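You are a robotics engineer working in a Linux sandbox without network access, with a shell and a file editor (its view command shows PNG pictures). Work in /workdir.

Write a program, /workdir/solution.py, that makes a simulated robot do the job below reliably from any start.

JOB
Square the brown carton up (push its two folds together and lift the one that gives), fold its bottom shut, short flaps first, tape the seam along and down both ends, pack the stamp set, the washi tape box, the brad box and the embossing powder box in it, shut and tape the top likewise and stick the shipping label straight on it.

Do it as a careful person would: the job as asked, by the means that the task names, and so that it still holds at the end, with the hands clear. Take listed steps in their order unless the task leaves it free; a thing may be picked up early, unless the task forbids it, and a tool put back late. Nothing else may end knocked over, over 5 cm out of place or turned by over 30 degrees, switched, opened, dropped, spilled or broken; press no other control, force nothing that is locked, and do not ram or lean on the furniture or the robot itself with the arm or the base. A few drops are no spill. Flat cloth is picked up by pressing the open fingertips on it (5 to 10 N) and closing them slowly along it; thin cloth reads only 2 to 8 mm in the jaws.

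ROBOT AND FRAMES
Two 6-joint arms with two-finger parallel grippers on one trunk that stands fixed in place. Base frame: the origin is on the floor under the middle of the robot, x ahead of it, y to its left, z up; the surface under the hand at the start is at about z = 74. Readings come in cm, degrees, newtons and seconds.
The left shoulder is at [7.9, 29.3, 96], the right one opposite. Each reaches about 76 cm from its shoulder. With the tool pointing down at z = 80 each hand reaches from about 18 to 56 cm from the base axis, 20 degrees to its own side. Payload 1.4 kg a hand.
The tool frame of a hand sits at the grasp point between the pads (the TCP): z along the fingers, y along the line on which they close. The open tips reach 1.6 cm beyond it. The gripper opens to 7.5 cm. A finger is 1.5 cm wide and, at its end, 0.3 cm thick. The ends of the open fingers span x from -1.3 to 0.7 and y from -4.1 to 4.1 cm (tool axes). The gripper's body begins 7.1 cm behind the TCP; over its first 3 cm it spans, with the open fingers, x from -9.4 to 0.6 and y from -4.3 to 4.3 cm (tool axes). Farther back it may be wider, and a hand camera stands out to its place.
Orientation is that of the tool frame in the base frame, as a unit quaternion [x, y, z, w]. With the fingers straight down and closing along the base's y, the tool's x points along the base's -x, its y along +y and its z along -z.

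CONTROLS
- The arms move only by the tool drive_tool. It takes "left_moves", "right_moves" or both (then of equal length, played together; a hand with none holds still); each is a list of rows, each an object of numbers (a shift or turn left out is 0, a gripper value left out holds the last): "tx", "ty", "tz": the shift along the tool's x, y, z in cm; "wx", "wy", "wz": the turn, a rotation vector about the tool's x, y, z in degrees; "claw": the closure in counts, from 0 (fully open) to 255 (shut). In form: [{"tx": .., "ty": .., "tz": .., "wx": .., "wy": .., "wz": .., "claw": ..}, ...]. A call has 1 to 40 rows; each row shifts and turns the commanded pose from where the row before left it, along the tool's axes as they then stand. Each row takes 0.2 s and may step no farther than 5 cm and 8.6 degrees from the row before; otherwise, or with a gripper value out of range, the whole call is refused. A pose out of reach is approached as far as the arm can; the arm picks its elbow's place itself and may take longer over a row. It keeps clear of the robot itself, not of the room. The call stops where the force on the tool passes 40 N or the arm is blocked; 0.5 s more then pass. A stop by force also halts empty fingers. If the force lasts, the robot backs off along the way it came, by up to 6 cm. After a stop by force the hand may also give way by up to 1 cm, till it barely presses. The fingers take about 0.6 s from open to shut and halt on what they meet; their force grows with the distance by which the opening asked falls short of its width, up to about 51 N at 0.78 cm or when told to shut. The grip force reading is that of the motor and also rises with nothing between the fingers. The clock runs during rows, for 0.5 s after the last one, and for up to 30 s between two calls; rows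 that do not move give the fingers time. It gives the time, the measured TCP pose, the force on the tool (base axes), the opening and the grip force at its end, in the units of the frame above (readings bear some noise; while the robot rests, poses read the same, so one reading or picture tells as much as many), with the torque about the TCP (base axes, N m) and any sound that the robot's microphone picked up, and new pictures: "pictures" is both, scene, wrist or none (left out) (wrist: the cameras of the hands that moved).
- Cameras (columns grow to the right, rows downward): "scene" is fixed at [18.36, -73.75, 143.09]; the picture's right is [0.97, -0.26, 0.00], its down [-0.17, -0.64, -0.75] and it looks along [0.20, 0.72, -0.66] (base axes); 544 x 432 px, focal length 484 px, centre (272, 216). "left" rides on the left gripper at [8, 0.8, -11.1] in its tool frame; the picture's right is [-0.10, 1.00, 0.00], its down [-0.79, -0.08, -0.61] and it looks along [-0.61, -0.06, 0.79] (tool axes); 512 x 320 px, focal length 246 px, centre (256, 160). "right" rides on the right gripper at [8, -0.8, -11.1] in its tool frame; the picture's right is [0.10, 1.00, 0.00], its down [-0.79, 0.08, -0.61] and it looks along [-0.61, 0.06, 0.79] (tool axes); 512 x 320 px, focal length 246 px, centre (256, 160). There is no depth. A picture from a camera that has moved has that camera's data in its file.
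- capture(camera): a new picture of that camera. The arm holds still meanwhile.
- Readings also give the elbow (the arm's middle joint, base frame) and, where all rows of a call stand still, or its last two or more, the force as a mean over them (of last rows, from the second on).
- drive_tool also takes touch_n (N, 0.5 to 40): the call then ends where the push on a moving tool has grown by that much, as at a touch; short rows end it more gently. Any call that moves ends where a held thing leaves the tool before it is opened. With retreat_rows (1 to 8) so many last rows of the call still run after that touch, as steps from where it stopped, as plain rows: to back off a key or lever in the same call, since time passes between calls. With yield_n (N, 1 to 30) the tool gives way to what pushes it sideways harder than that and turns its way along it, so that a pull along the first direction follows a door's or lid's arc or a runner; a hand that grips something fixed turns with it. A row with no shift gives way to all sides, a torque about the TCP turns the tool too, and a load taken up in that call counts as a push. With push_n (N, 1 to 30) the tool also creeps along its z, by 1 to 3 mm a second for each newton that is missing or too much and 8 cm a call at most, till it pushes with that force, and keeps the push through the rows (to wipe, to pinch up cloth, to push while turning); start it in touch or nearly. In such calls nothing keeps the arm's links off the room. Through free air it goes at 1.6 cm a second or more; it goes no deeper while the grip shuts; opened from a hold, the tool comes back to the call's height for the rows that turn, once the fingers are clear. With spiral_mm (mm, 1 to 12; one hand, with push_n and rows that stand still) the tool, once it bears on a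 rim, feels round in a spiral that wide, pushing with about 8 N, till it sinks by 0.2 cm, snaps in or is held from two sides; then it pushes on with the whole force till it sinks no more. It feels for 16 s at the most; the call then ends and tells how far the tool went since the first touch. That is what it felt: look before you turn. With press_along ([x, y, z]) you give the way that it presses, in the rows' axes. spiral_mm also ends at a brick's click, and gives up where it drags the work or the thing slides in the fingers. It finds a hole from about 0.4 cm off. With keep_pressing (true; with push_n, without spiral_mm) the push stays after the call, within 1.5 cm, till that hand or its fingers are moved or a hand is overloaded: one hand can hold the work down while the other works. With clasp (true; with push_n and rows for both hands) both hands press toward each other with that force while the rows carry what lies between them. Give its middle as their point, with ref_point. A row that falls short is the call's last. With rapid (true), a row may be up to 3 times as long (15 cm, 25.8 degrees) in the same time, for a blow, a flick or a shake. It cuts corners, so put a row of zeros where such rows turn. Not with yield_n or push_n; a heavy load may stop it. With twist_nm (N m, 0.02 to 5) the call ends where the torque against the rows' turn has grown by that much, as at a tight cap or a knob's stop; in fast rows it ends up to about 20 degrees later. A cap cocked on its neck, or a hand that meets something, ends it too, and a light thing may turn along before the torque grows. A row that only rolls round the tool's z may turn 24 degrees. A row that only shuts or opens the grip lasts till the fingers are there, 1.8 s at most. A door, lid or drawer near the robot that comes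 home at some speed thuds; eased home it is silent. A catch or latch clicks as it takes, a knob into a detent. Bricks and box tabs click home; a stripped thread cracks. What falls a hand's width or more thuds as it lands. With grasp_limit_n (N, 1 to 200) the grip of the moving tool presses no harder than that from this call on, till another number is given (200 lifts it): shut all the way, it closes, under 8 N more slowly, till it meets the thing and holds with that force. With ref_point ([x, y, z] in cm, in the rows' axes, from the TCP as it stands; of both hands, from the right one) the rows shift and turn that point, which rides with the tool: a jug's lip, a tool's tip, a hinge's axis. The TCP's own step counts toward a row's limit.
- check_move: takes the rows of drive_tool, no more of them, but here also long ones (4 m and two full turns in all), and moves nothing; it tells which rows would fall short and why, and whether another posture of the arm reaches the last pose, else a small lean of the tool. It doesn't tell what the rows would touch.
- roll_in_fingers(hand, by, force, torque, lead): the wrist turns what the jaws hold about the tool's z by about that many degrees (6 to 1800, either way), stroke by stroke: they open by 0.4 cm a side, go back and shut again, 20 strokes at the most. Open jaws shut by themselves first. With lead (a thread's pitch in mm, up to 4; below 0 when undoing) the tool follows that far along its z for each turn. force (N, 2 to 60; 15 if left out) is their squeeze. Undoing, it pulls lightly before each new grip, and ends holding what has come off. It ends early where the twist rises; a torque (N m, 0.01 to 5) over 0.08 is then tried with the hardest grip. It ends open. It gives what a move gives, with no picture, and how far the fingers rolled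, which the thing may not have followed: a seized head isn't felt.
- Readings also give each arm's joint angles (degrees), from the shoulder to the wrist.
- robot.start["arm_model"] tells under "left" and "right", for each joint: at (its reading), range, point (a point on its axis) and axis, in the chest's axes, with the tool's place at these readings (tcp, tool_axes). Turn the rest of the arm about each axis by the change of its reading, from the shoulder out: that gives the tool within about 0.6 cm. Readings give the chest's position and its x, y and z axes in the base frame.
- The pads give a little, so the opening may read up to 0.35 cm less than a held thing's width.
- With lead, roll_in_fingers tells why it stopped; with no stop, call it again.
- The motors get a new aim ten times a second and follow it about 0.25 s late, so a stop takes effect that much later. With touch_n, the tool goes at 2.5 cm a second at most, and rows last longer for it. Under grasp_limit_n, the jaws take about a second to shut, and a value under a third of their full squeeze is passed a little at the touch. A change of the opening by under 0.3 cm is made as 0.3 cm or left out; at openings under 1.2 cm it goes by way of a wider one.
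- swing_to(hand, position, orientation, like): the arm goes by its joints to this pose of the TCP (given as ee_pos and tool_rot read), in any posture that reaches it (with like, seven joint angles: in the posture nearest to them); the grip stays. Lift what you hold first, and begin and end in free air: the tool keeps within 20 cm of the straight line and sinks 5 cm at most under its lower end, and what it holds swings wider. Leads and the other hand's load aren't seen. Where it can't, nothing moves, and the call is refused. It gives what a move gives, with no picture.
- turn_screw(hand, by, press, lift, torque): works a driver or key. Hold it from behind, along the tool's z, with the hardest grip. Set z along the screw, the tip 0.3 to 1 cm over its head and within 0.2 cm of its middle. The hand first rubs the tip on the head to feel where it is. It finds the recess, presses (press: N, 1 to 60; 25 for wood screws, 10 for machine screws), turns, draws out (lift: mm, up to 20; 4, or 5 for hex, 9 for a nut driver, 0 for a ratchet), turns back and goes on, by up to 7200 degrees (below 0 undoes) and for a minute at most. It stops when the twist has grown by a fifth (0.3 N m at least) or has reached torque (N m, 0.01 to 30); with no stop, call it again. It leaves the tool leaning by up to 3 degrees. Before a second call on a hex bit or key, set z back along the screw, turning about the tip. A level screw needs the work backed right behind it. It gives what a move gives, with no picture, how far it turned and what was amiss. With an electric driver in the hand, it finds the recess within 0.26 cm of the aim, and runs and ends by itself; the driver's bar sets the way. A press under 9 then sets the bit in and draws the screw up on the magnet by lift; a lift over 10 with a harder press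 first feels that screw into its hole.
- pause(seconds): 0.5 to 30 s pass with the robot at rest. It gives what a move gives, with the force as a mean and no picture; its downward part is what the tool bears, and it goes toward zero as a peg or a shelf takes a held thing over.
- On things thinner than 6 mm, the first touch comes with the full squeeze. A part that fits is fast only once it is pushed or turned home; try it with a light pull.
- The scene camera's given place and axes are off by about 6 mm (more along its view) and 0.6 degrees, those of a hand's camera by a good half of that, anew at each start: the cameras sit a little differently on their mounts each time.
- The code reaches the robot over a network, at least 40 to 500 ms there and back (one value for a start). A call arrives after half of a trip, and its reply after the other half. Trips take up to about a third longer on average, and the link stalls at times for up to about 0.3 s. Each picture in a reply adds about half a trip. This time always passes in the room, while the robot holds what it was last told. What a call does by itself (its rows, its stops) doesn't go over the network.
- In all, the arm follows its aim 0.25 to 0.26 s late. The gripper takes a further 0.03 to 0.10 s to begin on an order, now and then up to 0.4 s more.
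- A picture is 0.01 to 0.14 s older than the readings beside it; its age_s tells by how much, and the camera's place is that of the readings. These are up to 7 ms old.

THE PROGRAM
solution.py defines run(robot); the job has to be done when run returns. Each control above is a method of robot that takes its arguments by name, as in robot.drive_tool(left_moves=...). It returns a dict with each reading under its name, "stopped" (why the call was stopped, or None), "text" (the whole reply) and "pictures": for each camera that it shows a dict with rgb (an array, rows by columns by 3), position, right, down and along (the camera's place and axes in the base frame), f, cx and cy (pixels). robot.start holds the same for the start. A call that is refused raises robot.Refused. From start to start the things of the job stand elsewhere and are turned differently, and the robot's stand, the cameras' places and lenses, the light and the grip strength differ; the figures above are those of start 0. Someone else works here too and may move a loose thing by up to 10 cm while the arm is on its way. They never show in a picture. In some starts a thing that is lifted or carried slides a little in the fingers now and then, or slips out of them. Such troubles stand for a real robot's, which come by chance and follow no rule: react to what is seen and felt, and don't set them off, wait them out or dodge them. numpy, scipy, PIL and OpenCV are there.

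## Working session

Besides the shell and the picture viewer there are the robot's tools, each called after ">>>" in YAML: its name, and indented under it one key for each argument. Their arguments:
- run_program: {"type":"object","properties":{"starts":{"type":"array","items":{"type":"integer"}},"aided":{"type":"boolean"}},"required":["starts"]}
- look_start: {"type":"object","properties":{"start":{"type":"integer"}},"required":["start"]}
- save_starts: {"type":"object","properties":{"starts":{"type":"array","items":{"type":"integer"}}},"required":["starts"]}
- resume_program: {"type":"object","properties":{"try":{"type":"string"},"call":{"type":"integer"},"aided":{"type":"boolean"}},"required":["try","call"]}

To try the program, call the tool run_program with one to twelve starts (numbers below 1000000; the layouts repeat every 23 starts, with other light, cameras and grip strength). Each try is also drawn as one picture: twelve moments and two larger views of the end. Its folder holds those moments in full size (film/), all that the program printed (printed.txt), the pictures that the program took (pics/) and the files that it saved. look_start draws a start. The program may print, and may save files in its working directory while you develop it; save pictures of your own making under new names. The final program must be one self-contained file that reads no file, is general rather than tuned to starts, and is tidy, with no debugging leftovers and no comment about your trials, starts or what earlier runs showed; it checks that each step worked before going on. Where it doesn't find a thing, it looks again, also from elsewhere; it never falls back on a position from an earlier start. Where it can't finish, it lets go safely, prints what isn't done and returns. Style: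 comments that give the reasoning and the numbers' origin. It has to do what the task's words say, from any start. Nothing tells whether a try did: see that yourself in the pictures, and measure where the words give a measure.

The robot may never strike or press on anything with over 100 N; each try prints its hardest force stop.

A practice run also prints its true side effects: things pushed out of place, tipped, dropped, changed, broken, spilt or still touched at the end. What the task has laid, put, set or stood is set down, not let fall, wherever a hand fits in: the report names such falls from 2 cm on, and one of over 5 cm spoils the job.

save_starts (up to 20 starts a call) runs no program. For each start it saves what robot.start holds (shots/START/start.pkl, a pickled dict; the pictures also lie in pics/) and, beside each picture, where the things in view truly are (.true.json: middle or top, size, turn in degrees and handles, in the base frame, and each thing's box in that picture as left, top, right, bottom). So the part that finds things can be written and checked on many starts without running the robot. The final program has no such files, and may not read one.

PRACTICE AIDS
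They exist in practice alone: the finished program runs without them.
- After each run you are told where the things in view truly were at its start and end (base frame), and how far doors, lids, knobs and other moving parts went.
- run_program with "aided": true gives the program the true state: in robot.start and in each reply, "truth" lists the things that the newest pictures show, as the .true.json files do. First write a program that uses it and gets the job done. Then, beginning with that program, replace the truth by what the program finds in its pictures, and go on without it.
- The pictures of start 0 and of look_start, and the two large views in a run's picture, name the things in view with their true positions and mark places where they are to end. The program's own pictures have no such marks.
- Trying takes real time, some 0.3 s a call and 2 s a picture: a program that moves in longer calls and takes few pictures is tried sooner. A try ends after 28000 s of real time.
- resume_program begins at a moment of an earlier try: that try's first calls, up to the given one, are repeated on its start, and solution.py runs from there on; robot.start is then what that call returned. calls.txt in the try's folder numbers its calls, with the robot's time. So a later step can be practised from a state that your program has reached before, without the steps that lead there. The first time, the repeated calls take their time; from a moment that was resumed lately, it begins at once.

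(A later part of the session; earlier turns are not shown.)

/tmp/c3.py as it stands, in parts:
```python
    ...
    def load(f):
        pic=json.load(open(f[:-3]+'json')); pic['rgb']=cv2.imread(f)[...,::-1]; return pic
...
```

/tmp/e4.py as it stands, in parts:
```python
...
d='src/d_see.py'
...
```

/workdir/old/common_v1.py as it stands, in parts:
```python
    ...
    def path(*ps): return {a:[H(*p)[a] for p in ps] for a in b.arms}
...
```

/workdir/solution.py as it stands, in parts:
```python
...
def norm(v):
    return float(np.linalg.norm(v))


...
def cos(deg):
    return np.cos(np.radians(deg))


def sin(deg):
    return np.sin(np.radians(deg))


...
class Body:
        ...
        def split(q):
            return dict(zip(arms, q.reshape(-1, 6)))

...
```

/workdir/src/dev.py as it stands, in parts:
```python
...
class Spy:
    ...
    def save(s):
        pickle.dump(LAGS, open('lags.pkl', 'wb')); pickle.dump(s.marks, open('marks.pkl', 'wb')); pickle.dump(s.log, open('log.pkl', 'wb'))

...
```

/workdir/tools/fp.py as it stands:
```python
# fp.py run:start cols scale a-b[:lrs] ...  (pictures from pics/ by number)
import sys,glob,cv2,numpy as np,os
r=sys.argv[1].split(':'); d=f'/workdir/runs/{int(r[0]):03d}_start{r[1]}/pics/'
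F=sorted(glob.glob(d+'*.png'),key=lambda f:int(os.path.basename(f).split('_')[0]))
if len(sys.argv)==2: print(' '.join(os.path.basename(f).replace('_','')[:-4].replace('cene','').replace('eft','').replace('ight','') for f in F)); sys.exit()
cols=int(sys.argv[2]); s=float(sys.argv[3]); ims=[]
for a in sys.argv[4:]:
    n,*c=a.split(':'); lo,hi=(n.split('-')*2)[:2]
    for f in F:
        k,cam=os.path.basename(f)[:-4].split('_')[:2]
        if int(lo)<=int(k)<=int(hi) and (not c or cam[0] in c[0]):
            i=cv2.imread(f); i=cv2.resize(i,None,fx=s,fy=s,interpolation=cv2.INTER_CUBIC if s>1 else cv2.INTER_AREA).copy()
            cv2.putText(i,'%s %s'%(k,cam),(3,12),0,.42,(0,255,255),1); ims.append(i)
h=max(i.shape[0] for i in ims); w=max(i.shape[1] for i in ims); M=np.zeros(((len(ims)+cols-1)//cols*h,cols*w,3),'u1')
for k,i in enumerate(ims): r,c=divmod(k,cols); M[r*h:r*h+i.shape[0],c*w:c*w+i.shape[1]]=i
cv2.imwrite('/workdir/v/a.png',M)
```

View /workdir/v/b.png

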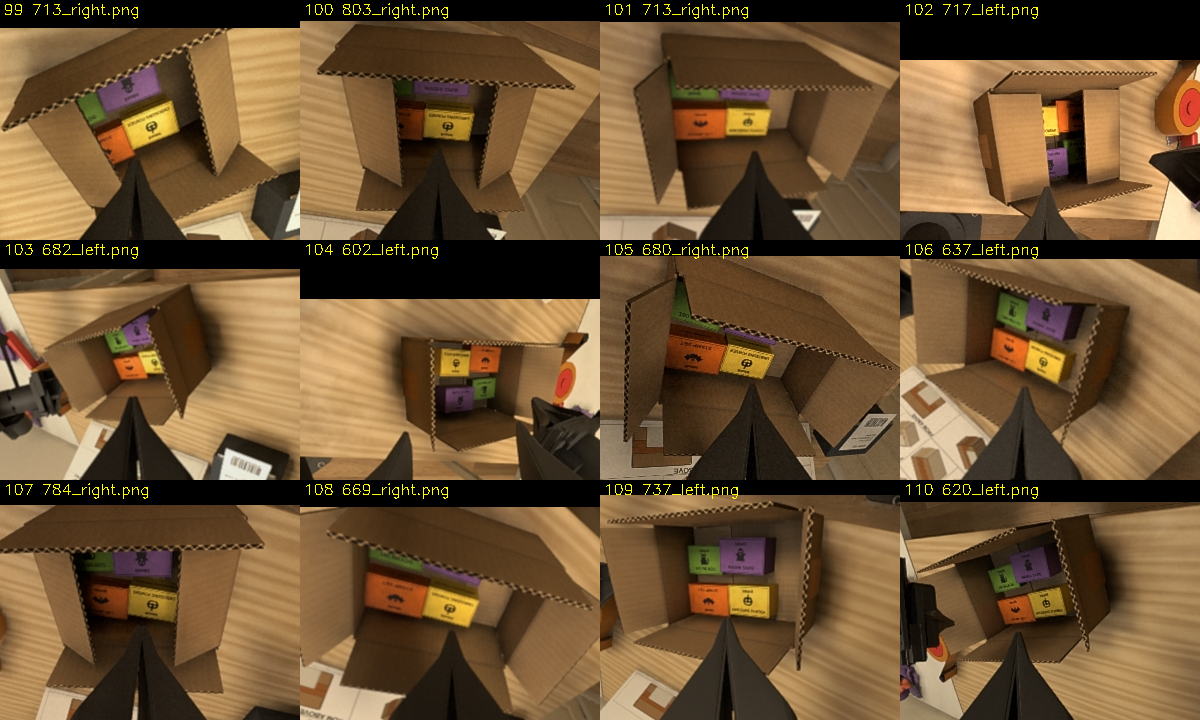

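View /workdir/v/a.png

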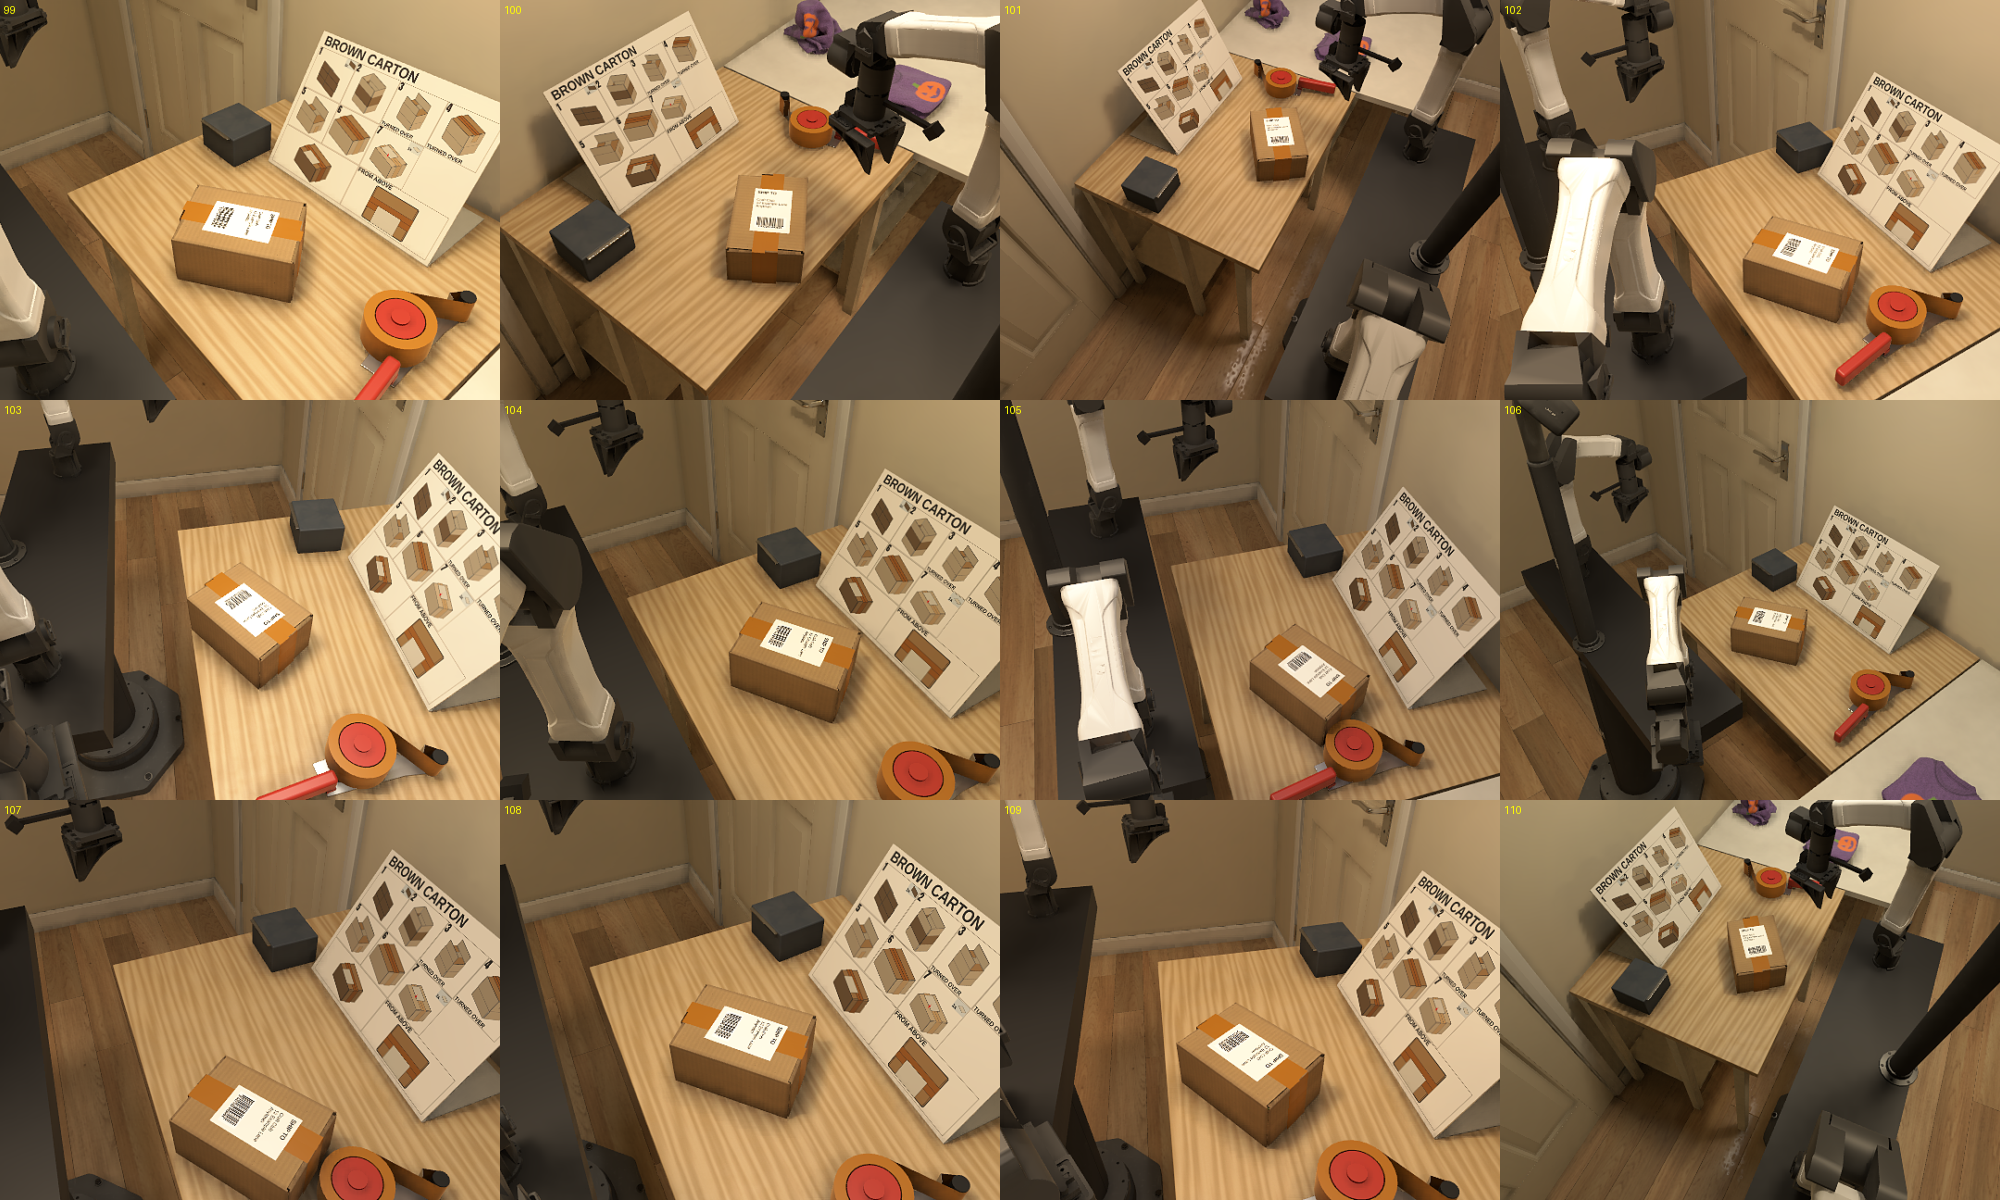

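```bash
cd /workdir && python3 - <<'E'
import glob,json,os,cv2,numpy as np
L={99:(42.5,-22.7,-146),100:(41.9,-21.9,-148),101:(43.8,-22.3,-147),102:(41.3,-23.3,-146),103:(42.5,-22.7,-148),104:(42.4,-22.3,-144),105:(42,-25.2,-151),106:(42.3,-22.5,-145),107:(44.1,-23.8,-145),108:(45,-21.7,-139),109:(45,-24.3,-145),110:(42.2,-22.6,-144)}
T=[]
for s,(x,y,a) in L.items():
    F=sorted(glob.glob(f'runs/152_start{s}/pics/*t.png'),key=lambda f:int(os.path.basename(f).split('_')[0]))[-30:]
    yaw=np.radians(a+180); u=np.array([-np.sin(yaw),np.cos(yaw),0])
    for sg in (1,-1):
        c=np.array([x,y,80.5])+sg*10.3*u; bst=None
        for f in F:
            j=json.load(open(f[:-3]+'json')); d=c-np.array(j['position']); z=d@j['along']
            if z<5: continue
            px=j['cx']+j['f']*(d@j['right'])/z; py=j['cy']+j['f']*(d@j['down'])/z
            sc=-sg*(d@u)/np.linalg.norm(d)**1.5
            if 30<px<480 and 25<py<295 and (bst is None or sc>bst[0]): bst=(sc,f,int(px),int(py))
        i=np.zeros((200,240,3),'u1')
        if bst:
            i=cv2.resize(np.pad(cv2.imread(bst[1]),((75,75),(90,90),(0,0)))[bst[3]:bst[3]+150,bst[2]:bst[2]+180],(240,200))
            cv2.putText(i,'%d %s'%(s,os.path.basename(bst[1])[:-4]),(3,14),0,.5,(0,255,255),1)
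        T.append(i)
cv2.imwrite('v/b.png',np.vstack([np.hstack(T[k:k+6]) for k in range(0,24,6)]))
E
for s in 100 105; do cat runs/152_start$s/printed.txt; grep -v "drive_tool$\|capture$\|pause$" runs/152_start$s/calls.txt | head; ls runs/152_start$s/film | tr '\n' ' '; done; cmp solution.py bak/final_152.py && cmp solution.py runs/152_start110/solution.py && echo same; grep -nE "open\(|pickle|truth|imread|np\.load|\.note|TODO|start [0-9]|earlier run|trial" solution.py | head; grep -n "^import\|^from" solution.py
```

```text
Trying again: stopped in row 4 (right hand): the held thing left the tool; the commanded pose is now the measured one
The carton is packed, taped and labelled.
519 1001.6 s swing_to
520 1002.4 s swing_to
00_0s.png 01_264s.png 02_565s.png 03_881s.png 04_1033s.png 05_1220s.png 06_1318s.png 07_1530s.png 08_1588s.png 09_1736s.png 10_1835s.png 11_1867s.png Trying again: stopped in row 9 (left hand): the arm was blocked (hand on something outside); the commanded pose is now the measured one
The carton is packed, taped and labelled.
351 745.3 s swing_to
355 750.7 s swing_to
00_0s.png 01_194s.png 02_508s.png 03_776s.png 04_1020s.png 05_1184s.png 06_1308s.png 07_1509s.png 08_1710s.png 09_1769s.png 10_1839s.png 11_1868s.png same
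8:import contextlib
9:import functools
10:import itertools
11:import math
12:import re
14:import cv2
15:import numpy as np
16:from scipy.optimize import least_squares
17:from scipy.sparse.csgraph import dijkstra
18:from scipy.spatial.distance import cdist
19:from scipy.spatial.transform import Rotation
```

View /workdir/v/b.png

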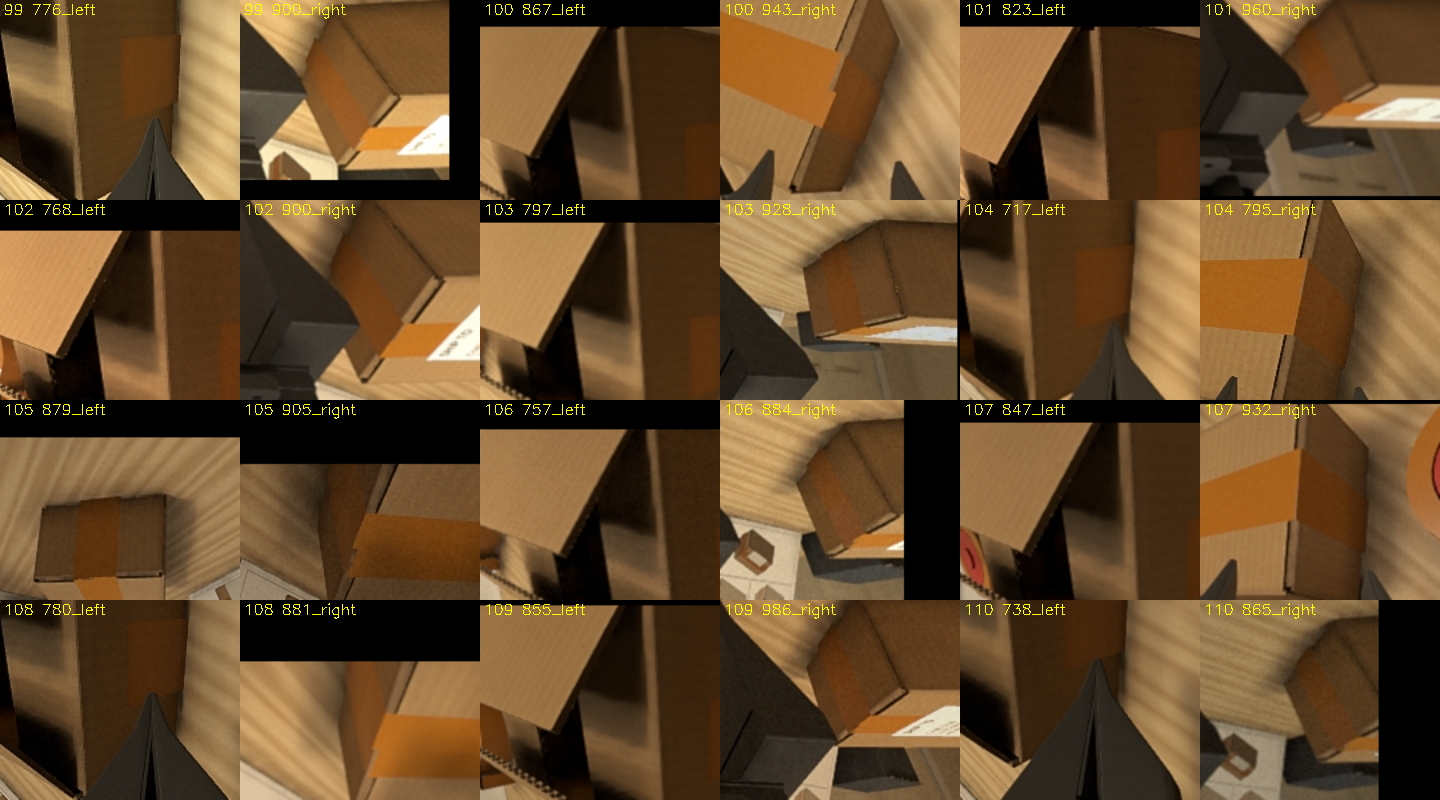

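```bash
cd /workdir && python3 - <<'E'
import glob,json,os,cv2,numpy as np
L={99:(42.5,-22.7,-146),100:(41.9,-21.9,-148),101:(43.8,-22.3,-147),102:(41.3,-23.3,-146),103:(42.5,-22.7,-148),104:(42.4,-22.3,-144),105:(42,-25.2,-151),106:(42.3,-22.5,-145),107:(44.1,-23.8,-145),108:(45,-21.7,-139),109:(45,-24.3,-145),110:(42.2,-22.6,-144)}
T=[]; num=lambda f:int(os.path.basename(f).split('_')[0])
for s,(x,y,a) in L.items():
    F=sorted(glob.glob(f'runs/152_start{s}/pics/*t.png'),key=num); F=[f for f in F if num(f)>num(F[-1])-75]
    yaw=np.radians(a+180); u=np.array([-np.sin(yaw),np.cos(yaw),0])
    c=np.array([x,y,80.5])+10.3*u; bst=None
    for f in F:
        j=json.load(open(f[:-3]+'json')); d=c-np.array(j['position']); z=d@j['along']
        if z<5: continue
        px=j['cx']+j['f']*(d@j['right'])/z; py=j['cy']+j['f']*(d@j['down'])/z
        sc=-(d@u)/np.linalg.norm(d)**1.5
        if 30<px<480 and 25<py<295 and (bst is None or sc>bst[0]): bst=(sc,f,int(px),int(py))
    i=np.zeros((200,240,3),'u1')
    if bst:
        i=cv2.resize(np.pad(cv2.imread(bst[1]),((75,75),(90,90),(0,0)))[bst[3]:bst[3]+150,bst[2]:bst[2]+180],(240,200))
        cv2.putText(i,'%d %s'%(s,os.path.basename(bst[1])[:-4]),(3,14),0,.5,(0,255,255),1)
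    T.append(i)
cv2.imwrite('v/b.png',np.vstack([np.hstack(T[k:k+6]) for k in range(0,12,6)]))
E
python tools/fp.py 152:100 6 0.5 490-640:r 2>&1 | tail -3; cp v/a.png v/c.png; ls runs/152_start100/pics | grep png | awk -F_ '$1>470 && $1<700' | tr '\n' ' '; echo; ls runs/152_start105/pics | grep png | awk -F_ '$1>290 && $1<420' | tr '\n' ' '; sed -n 335,358p runs/152_start105/calls.txt | tr '\n' ';'; sed -n 508,524p runs/152_start100/calls.txt | tr '\n' ';'
```

```text
477_left.png 479_right.png 480_scene.png 483_scene.png 484_left.png 485_right.png 496_left.png 498_right.png 499_scene.png 501_scene.png 502_left.png 503_right.png 509_left.png 511_right.png 512_scene.png 516_right.png 517_scene.png 520_right.png 538_right.png 539_scene.png 542_right.png 561_left.png 563_right.png 564_scene.png 567_right.png 568_scene.png 571_right.png 580_right.png 581_scene.png 590_right.png 593_left.png 594_scene.png 597_right.png 605_right.png 606_scene.png 615_right.png 618_right.png 619_scene.png 622_right.png 636_right.png 637_scene.png 640_right.png 647_right.png 648_scene.png 656_right.png 659_left.png 660_scene.png 663_left.png 679_right.png 680_scene.png 683_right.png 695_right.png 696_scene.png 698_right.png 699_scene.png 
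291_right.png 301_left.png 303_right.png 304_scene.png 307_right.png 308_scene.png 310_right.png 322_left.png 324_left.png 325_scene.png 327_scene.png 328_left.png 329_right.png 366_left.png 368_right.png 370_left.png 372_right.png 373_scene.png 376_scene.png 377_left.png 378_right.png 393_left.png 395_right.png 396_scene.png 398_scene.png 399_left.png 400_right.png 408_left.png 410_right.png 411_scene.png 414_scene.png 415_left.png 416_right.png 335 708.4 s capture;336 710.5 s drive_tool;337 710.7 s capture;338 711.0 s capture;339 724.3 s drive_tool;340 731.0 s drive_tool;341 731.2 s capture;342 731.5 s capture;343 731.8 s capture;344 735.5 s drive_tool;345 736.4 s drive_tool;346 737.2 s drive_tool;347 738.1 s drive_tool;348 741.2 s drive_tool;349 742.1 s drive_tool;350 744.4 s drive_tool;351 745.3 s swing_to;352 747.0 s drive_tool;353 748.1 s drive_tool;354 749.8 s drive_tool;355 750.7 s swing_to;356 755.9 s drive_tool;357 759.1 s drive_tool;358 759.3 s capture;508 989.2 s drive_tool;509 990.0 s drive_tool;510 990.9 s drive_tool;511 992.0 s drive_tool;512 992.8 s drive_tool;513 993.5 s drive_tool;514 994.4 s drive_tool;515 995.3 s drive_tool;516 997.3 s drive_tool;517 1000.1 s drive_tool;518 1000.9 s drive_tool;519 1001.6 s swing_to;520 1002.4 s swing_to;521 1003.8 s drive_tool;522 1004.9 s drive_tool;523 1008.6 s drive_tool;524 1009.6 s drive_tool;
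```

View /workdir/v/b.png

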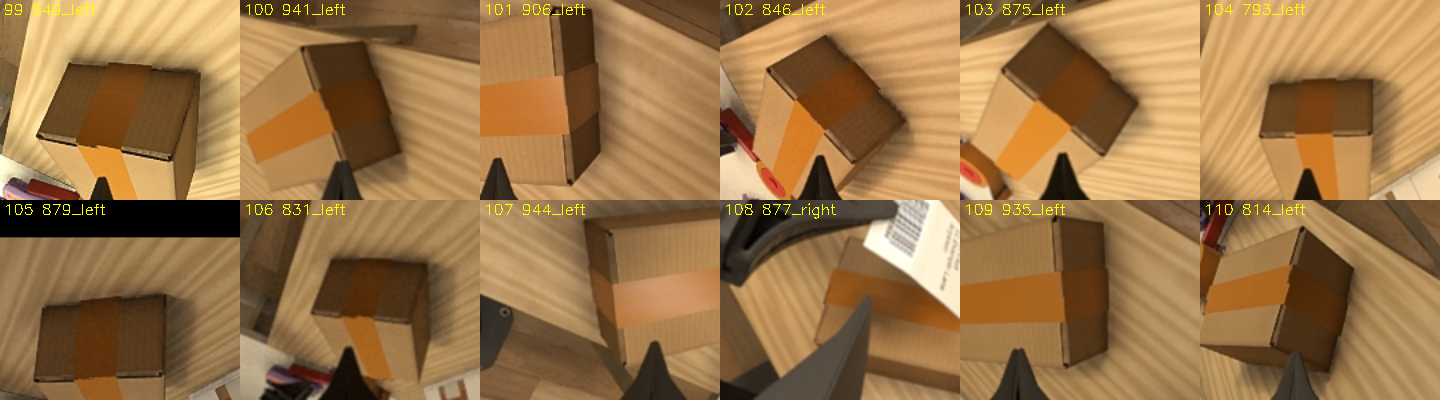

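View /workdir/v/c.png

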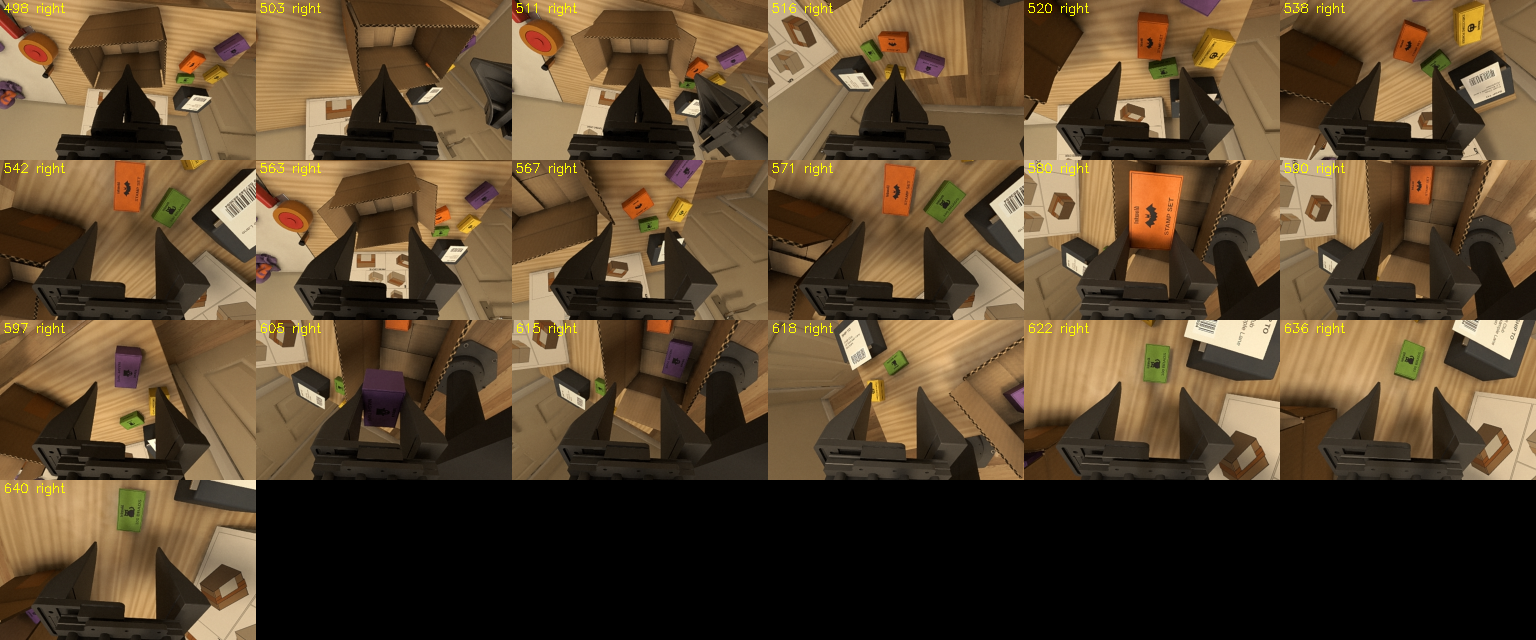

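```bash
cd /workdir && python tools/fp.py 152:108 5 0.6 795-870:l 2>&1 | tail -1; cp v/a.png v/c.png; python tools/fp.py 152:105 5 0.6 320-380:lrs 2>&1 | tail -1; python3 -c "
from PIL import Image
a,b=Image.open('v/c.png'),Image.open('v/a.png'); o=Image.new('RGB',(max(a.width,b.width),a.height+b.height)); o.paste(a,(0,0)); o.paste(b,(0,a.height)); o.save('v/b.png')"; cmp solution.py bak/final_152.py && echo final in place
```

```text
final in place
```

View /workdir/v/b.png

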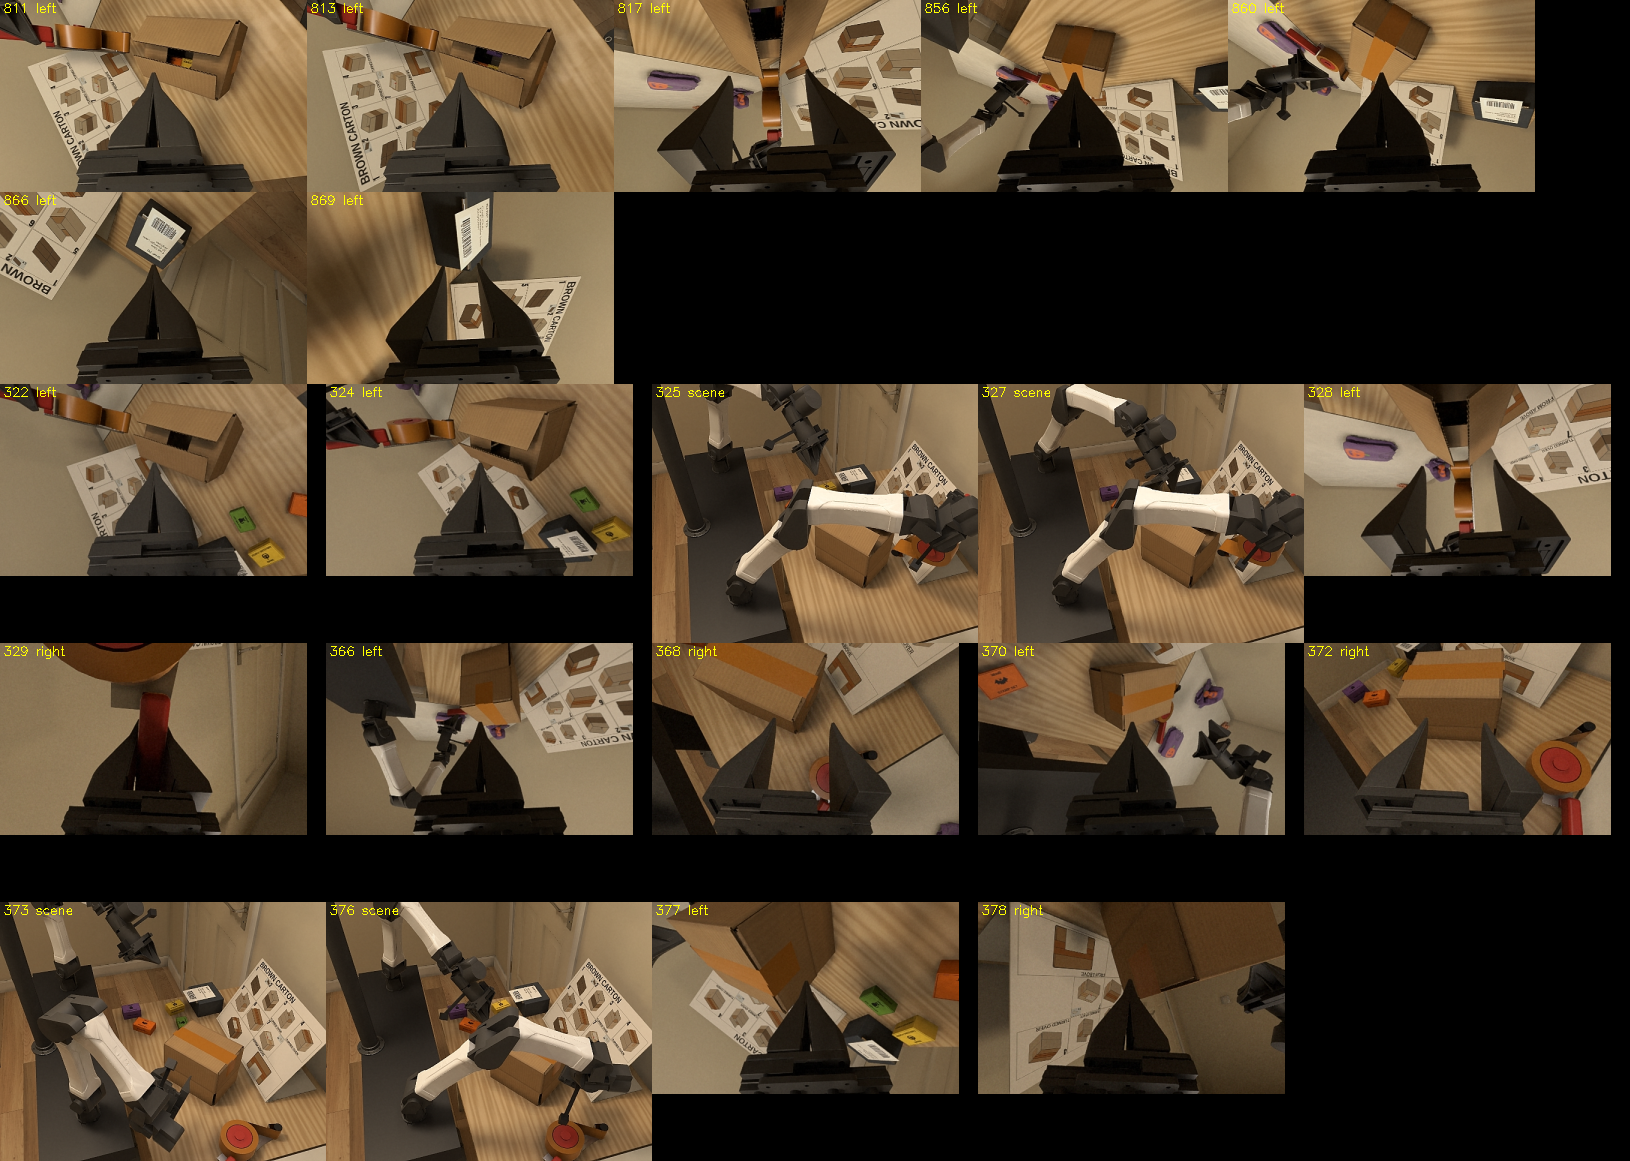

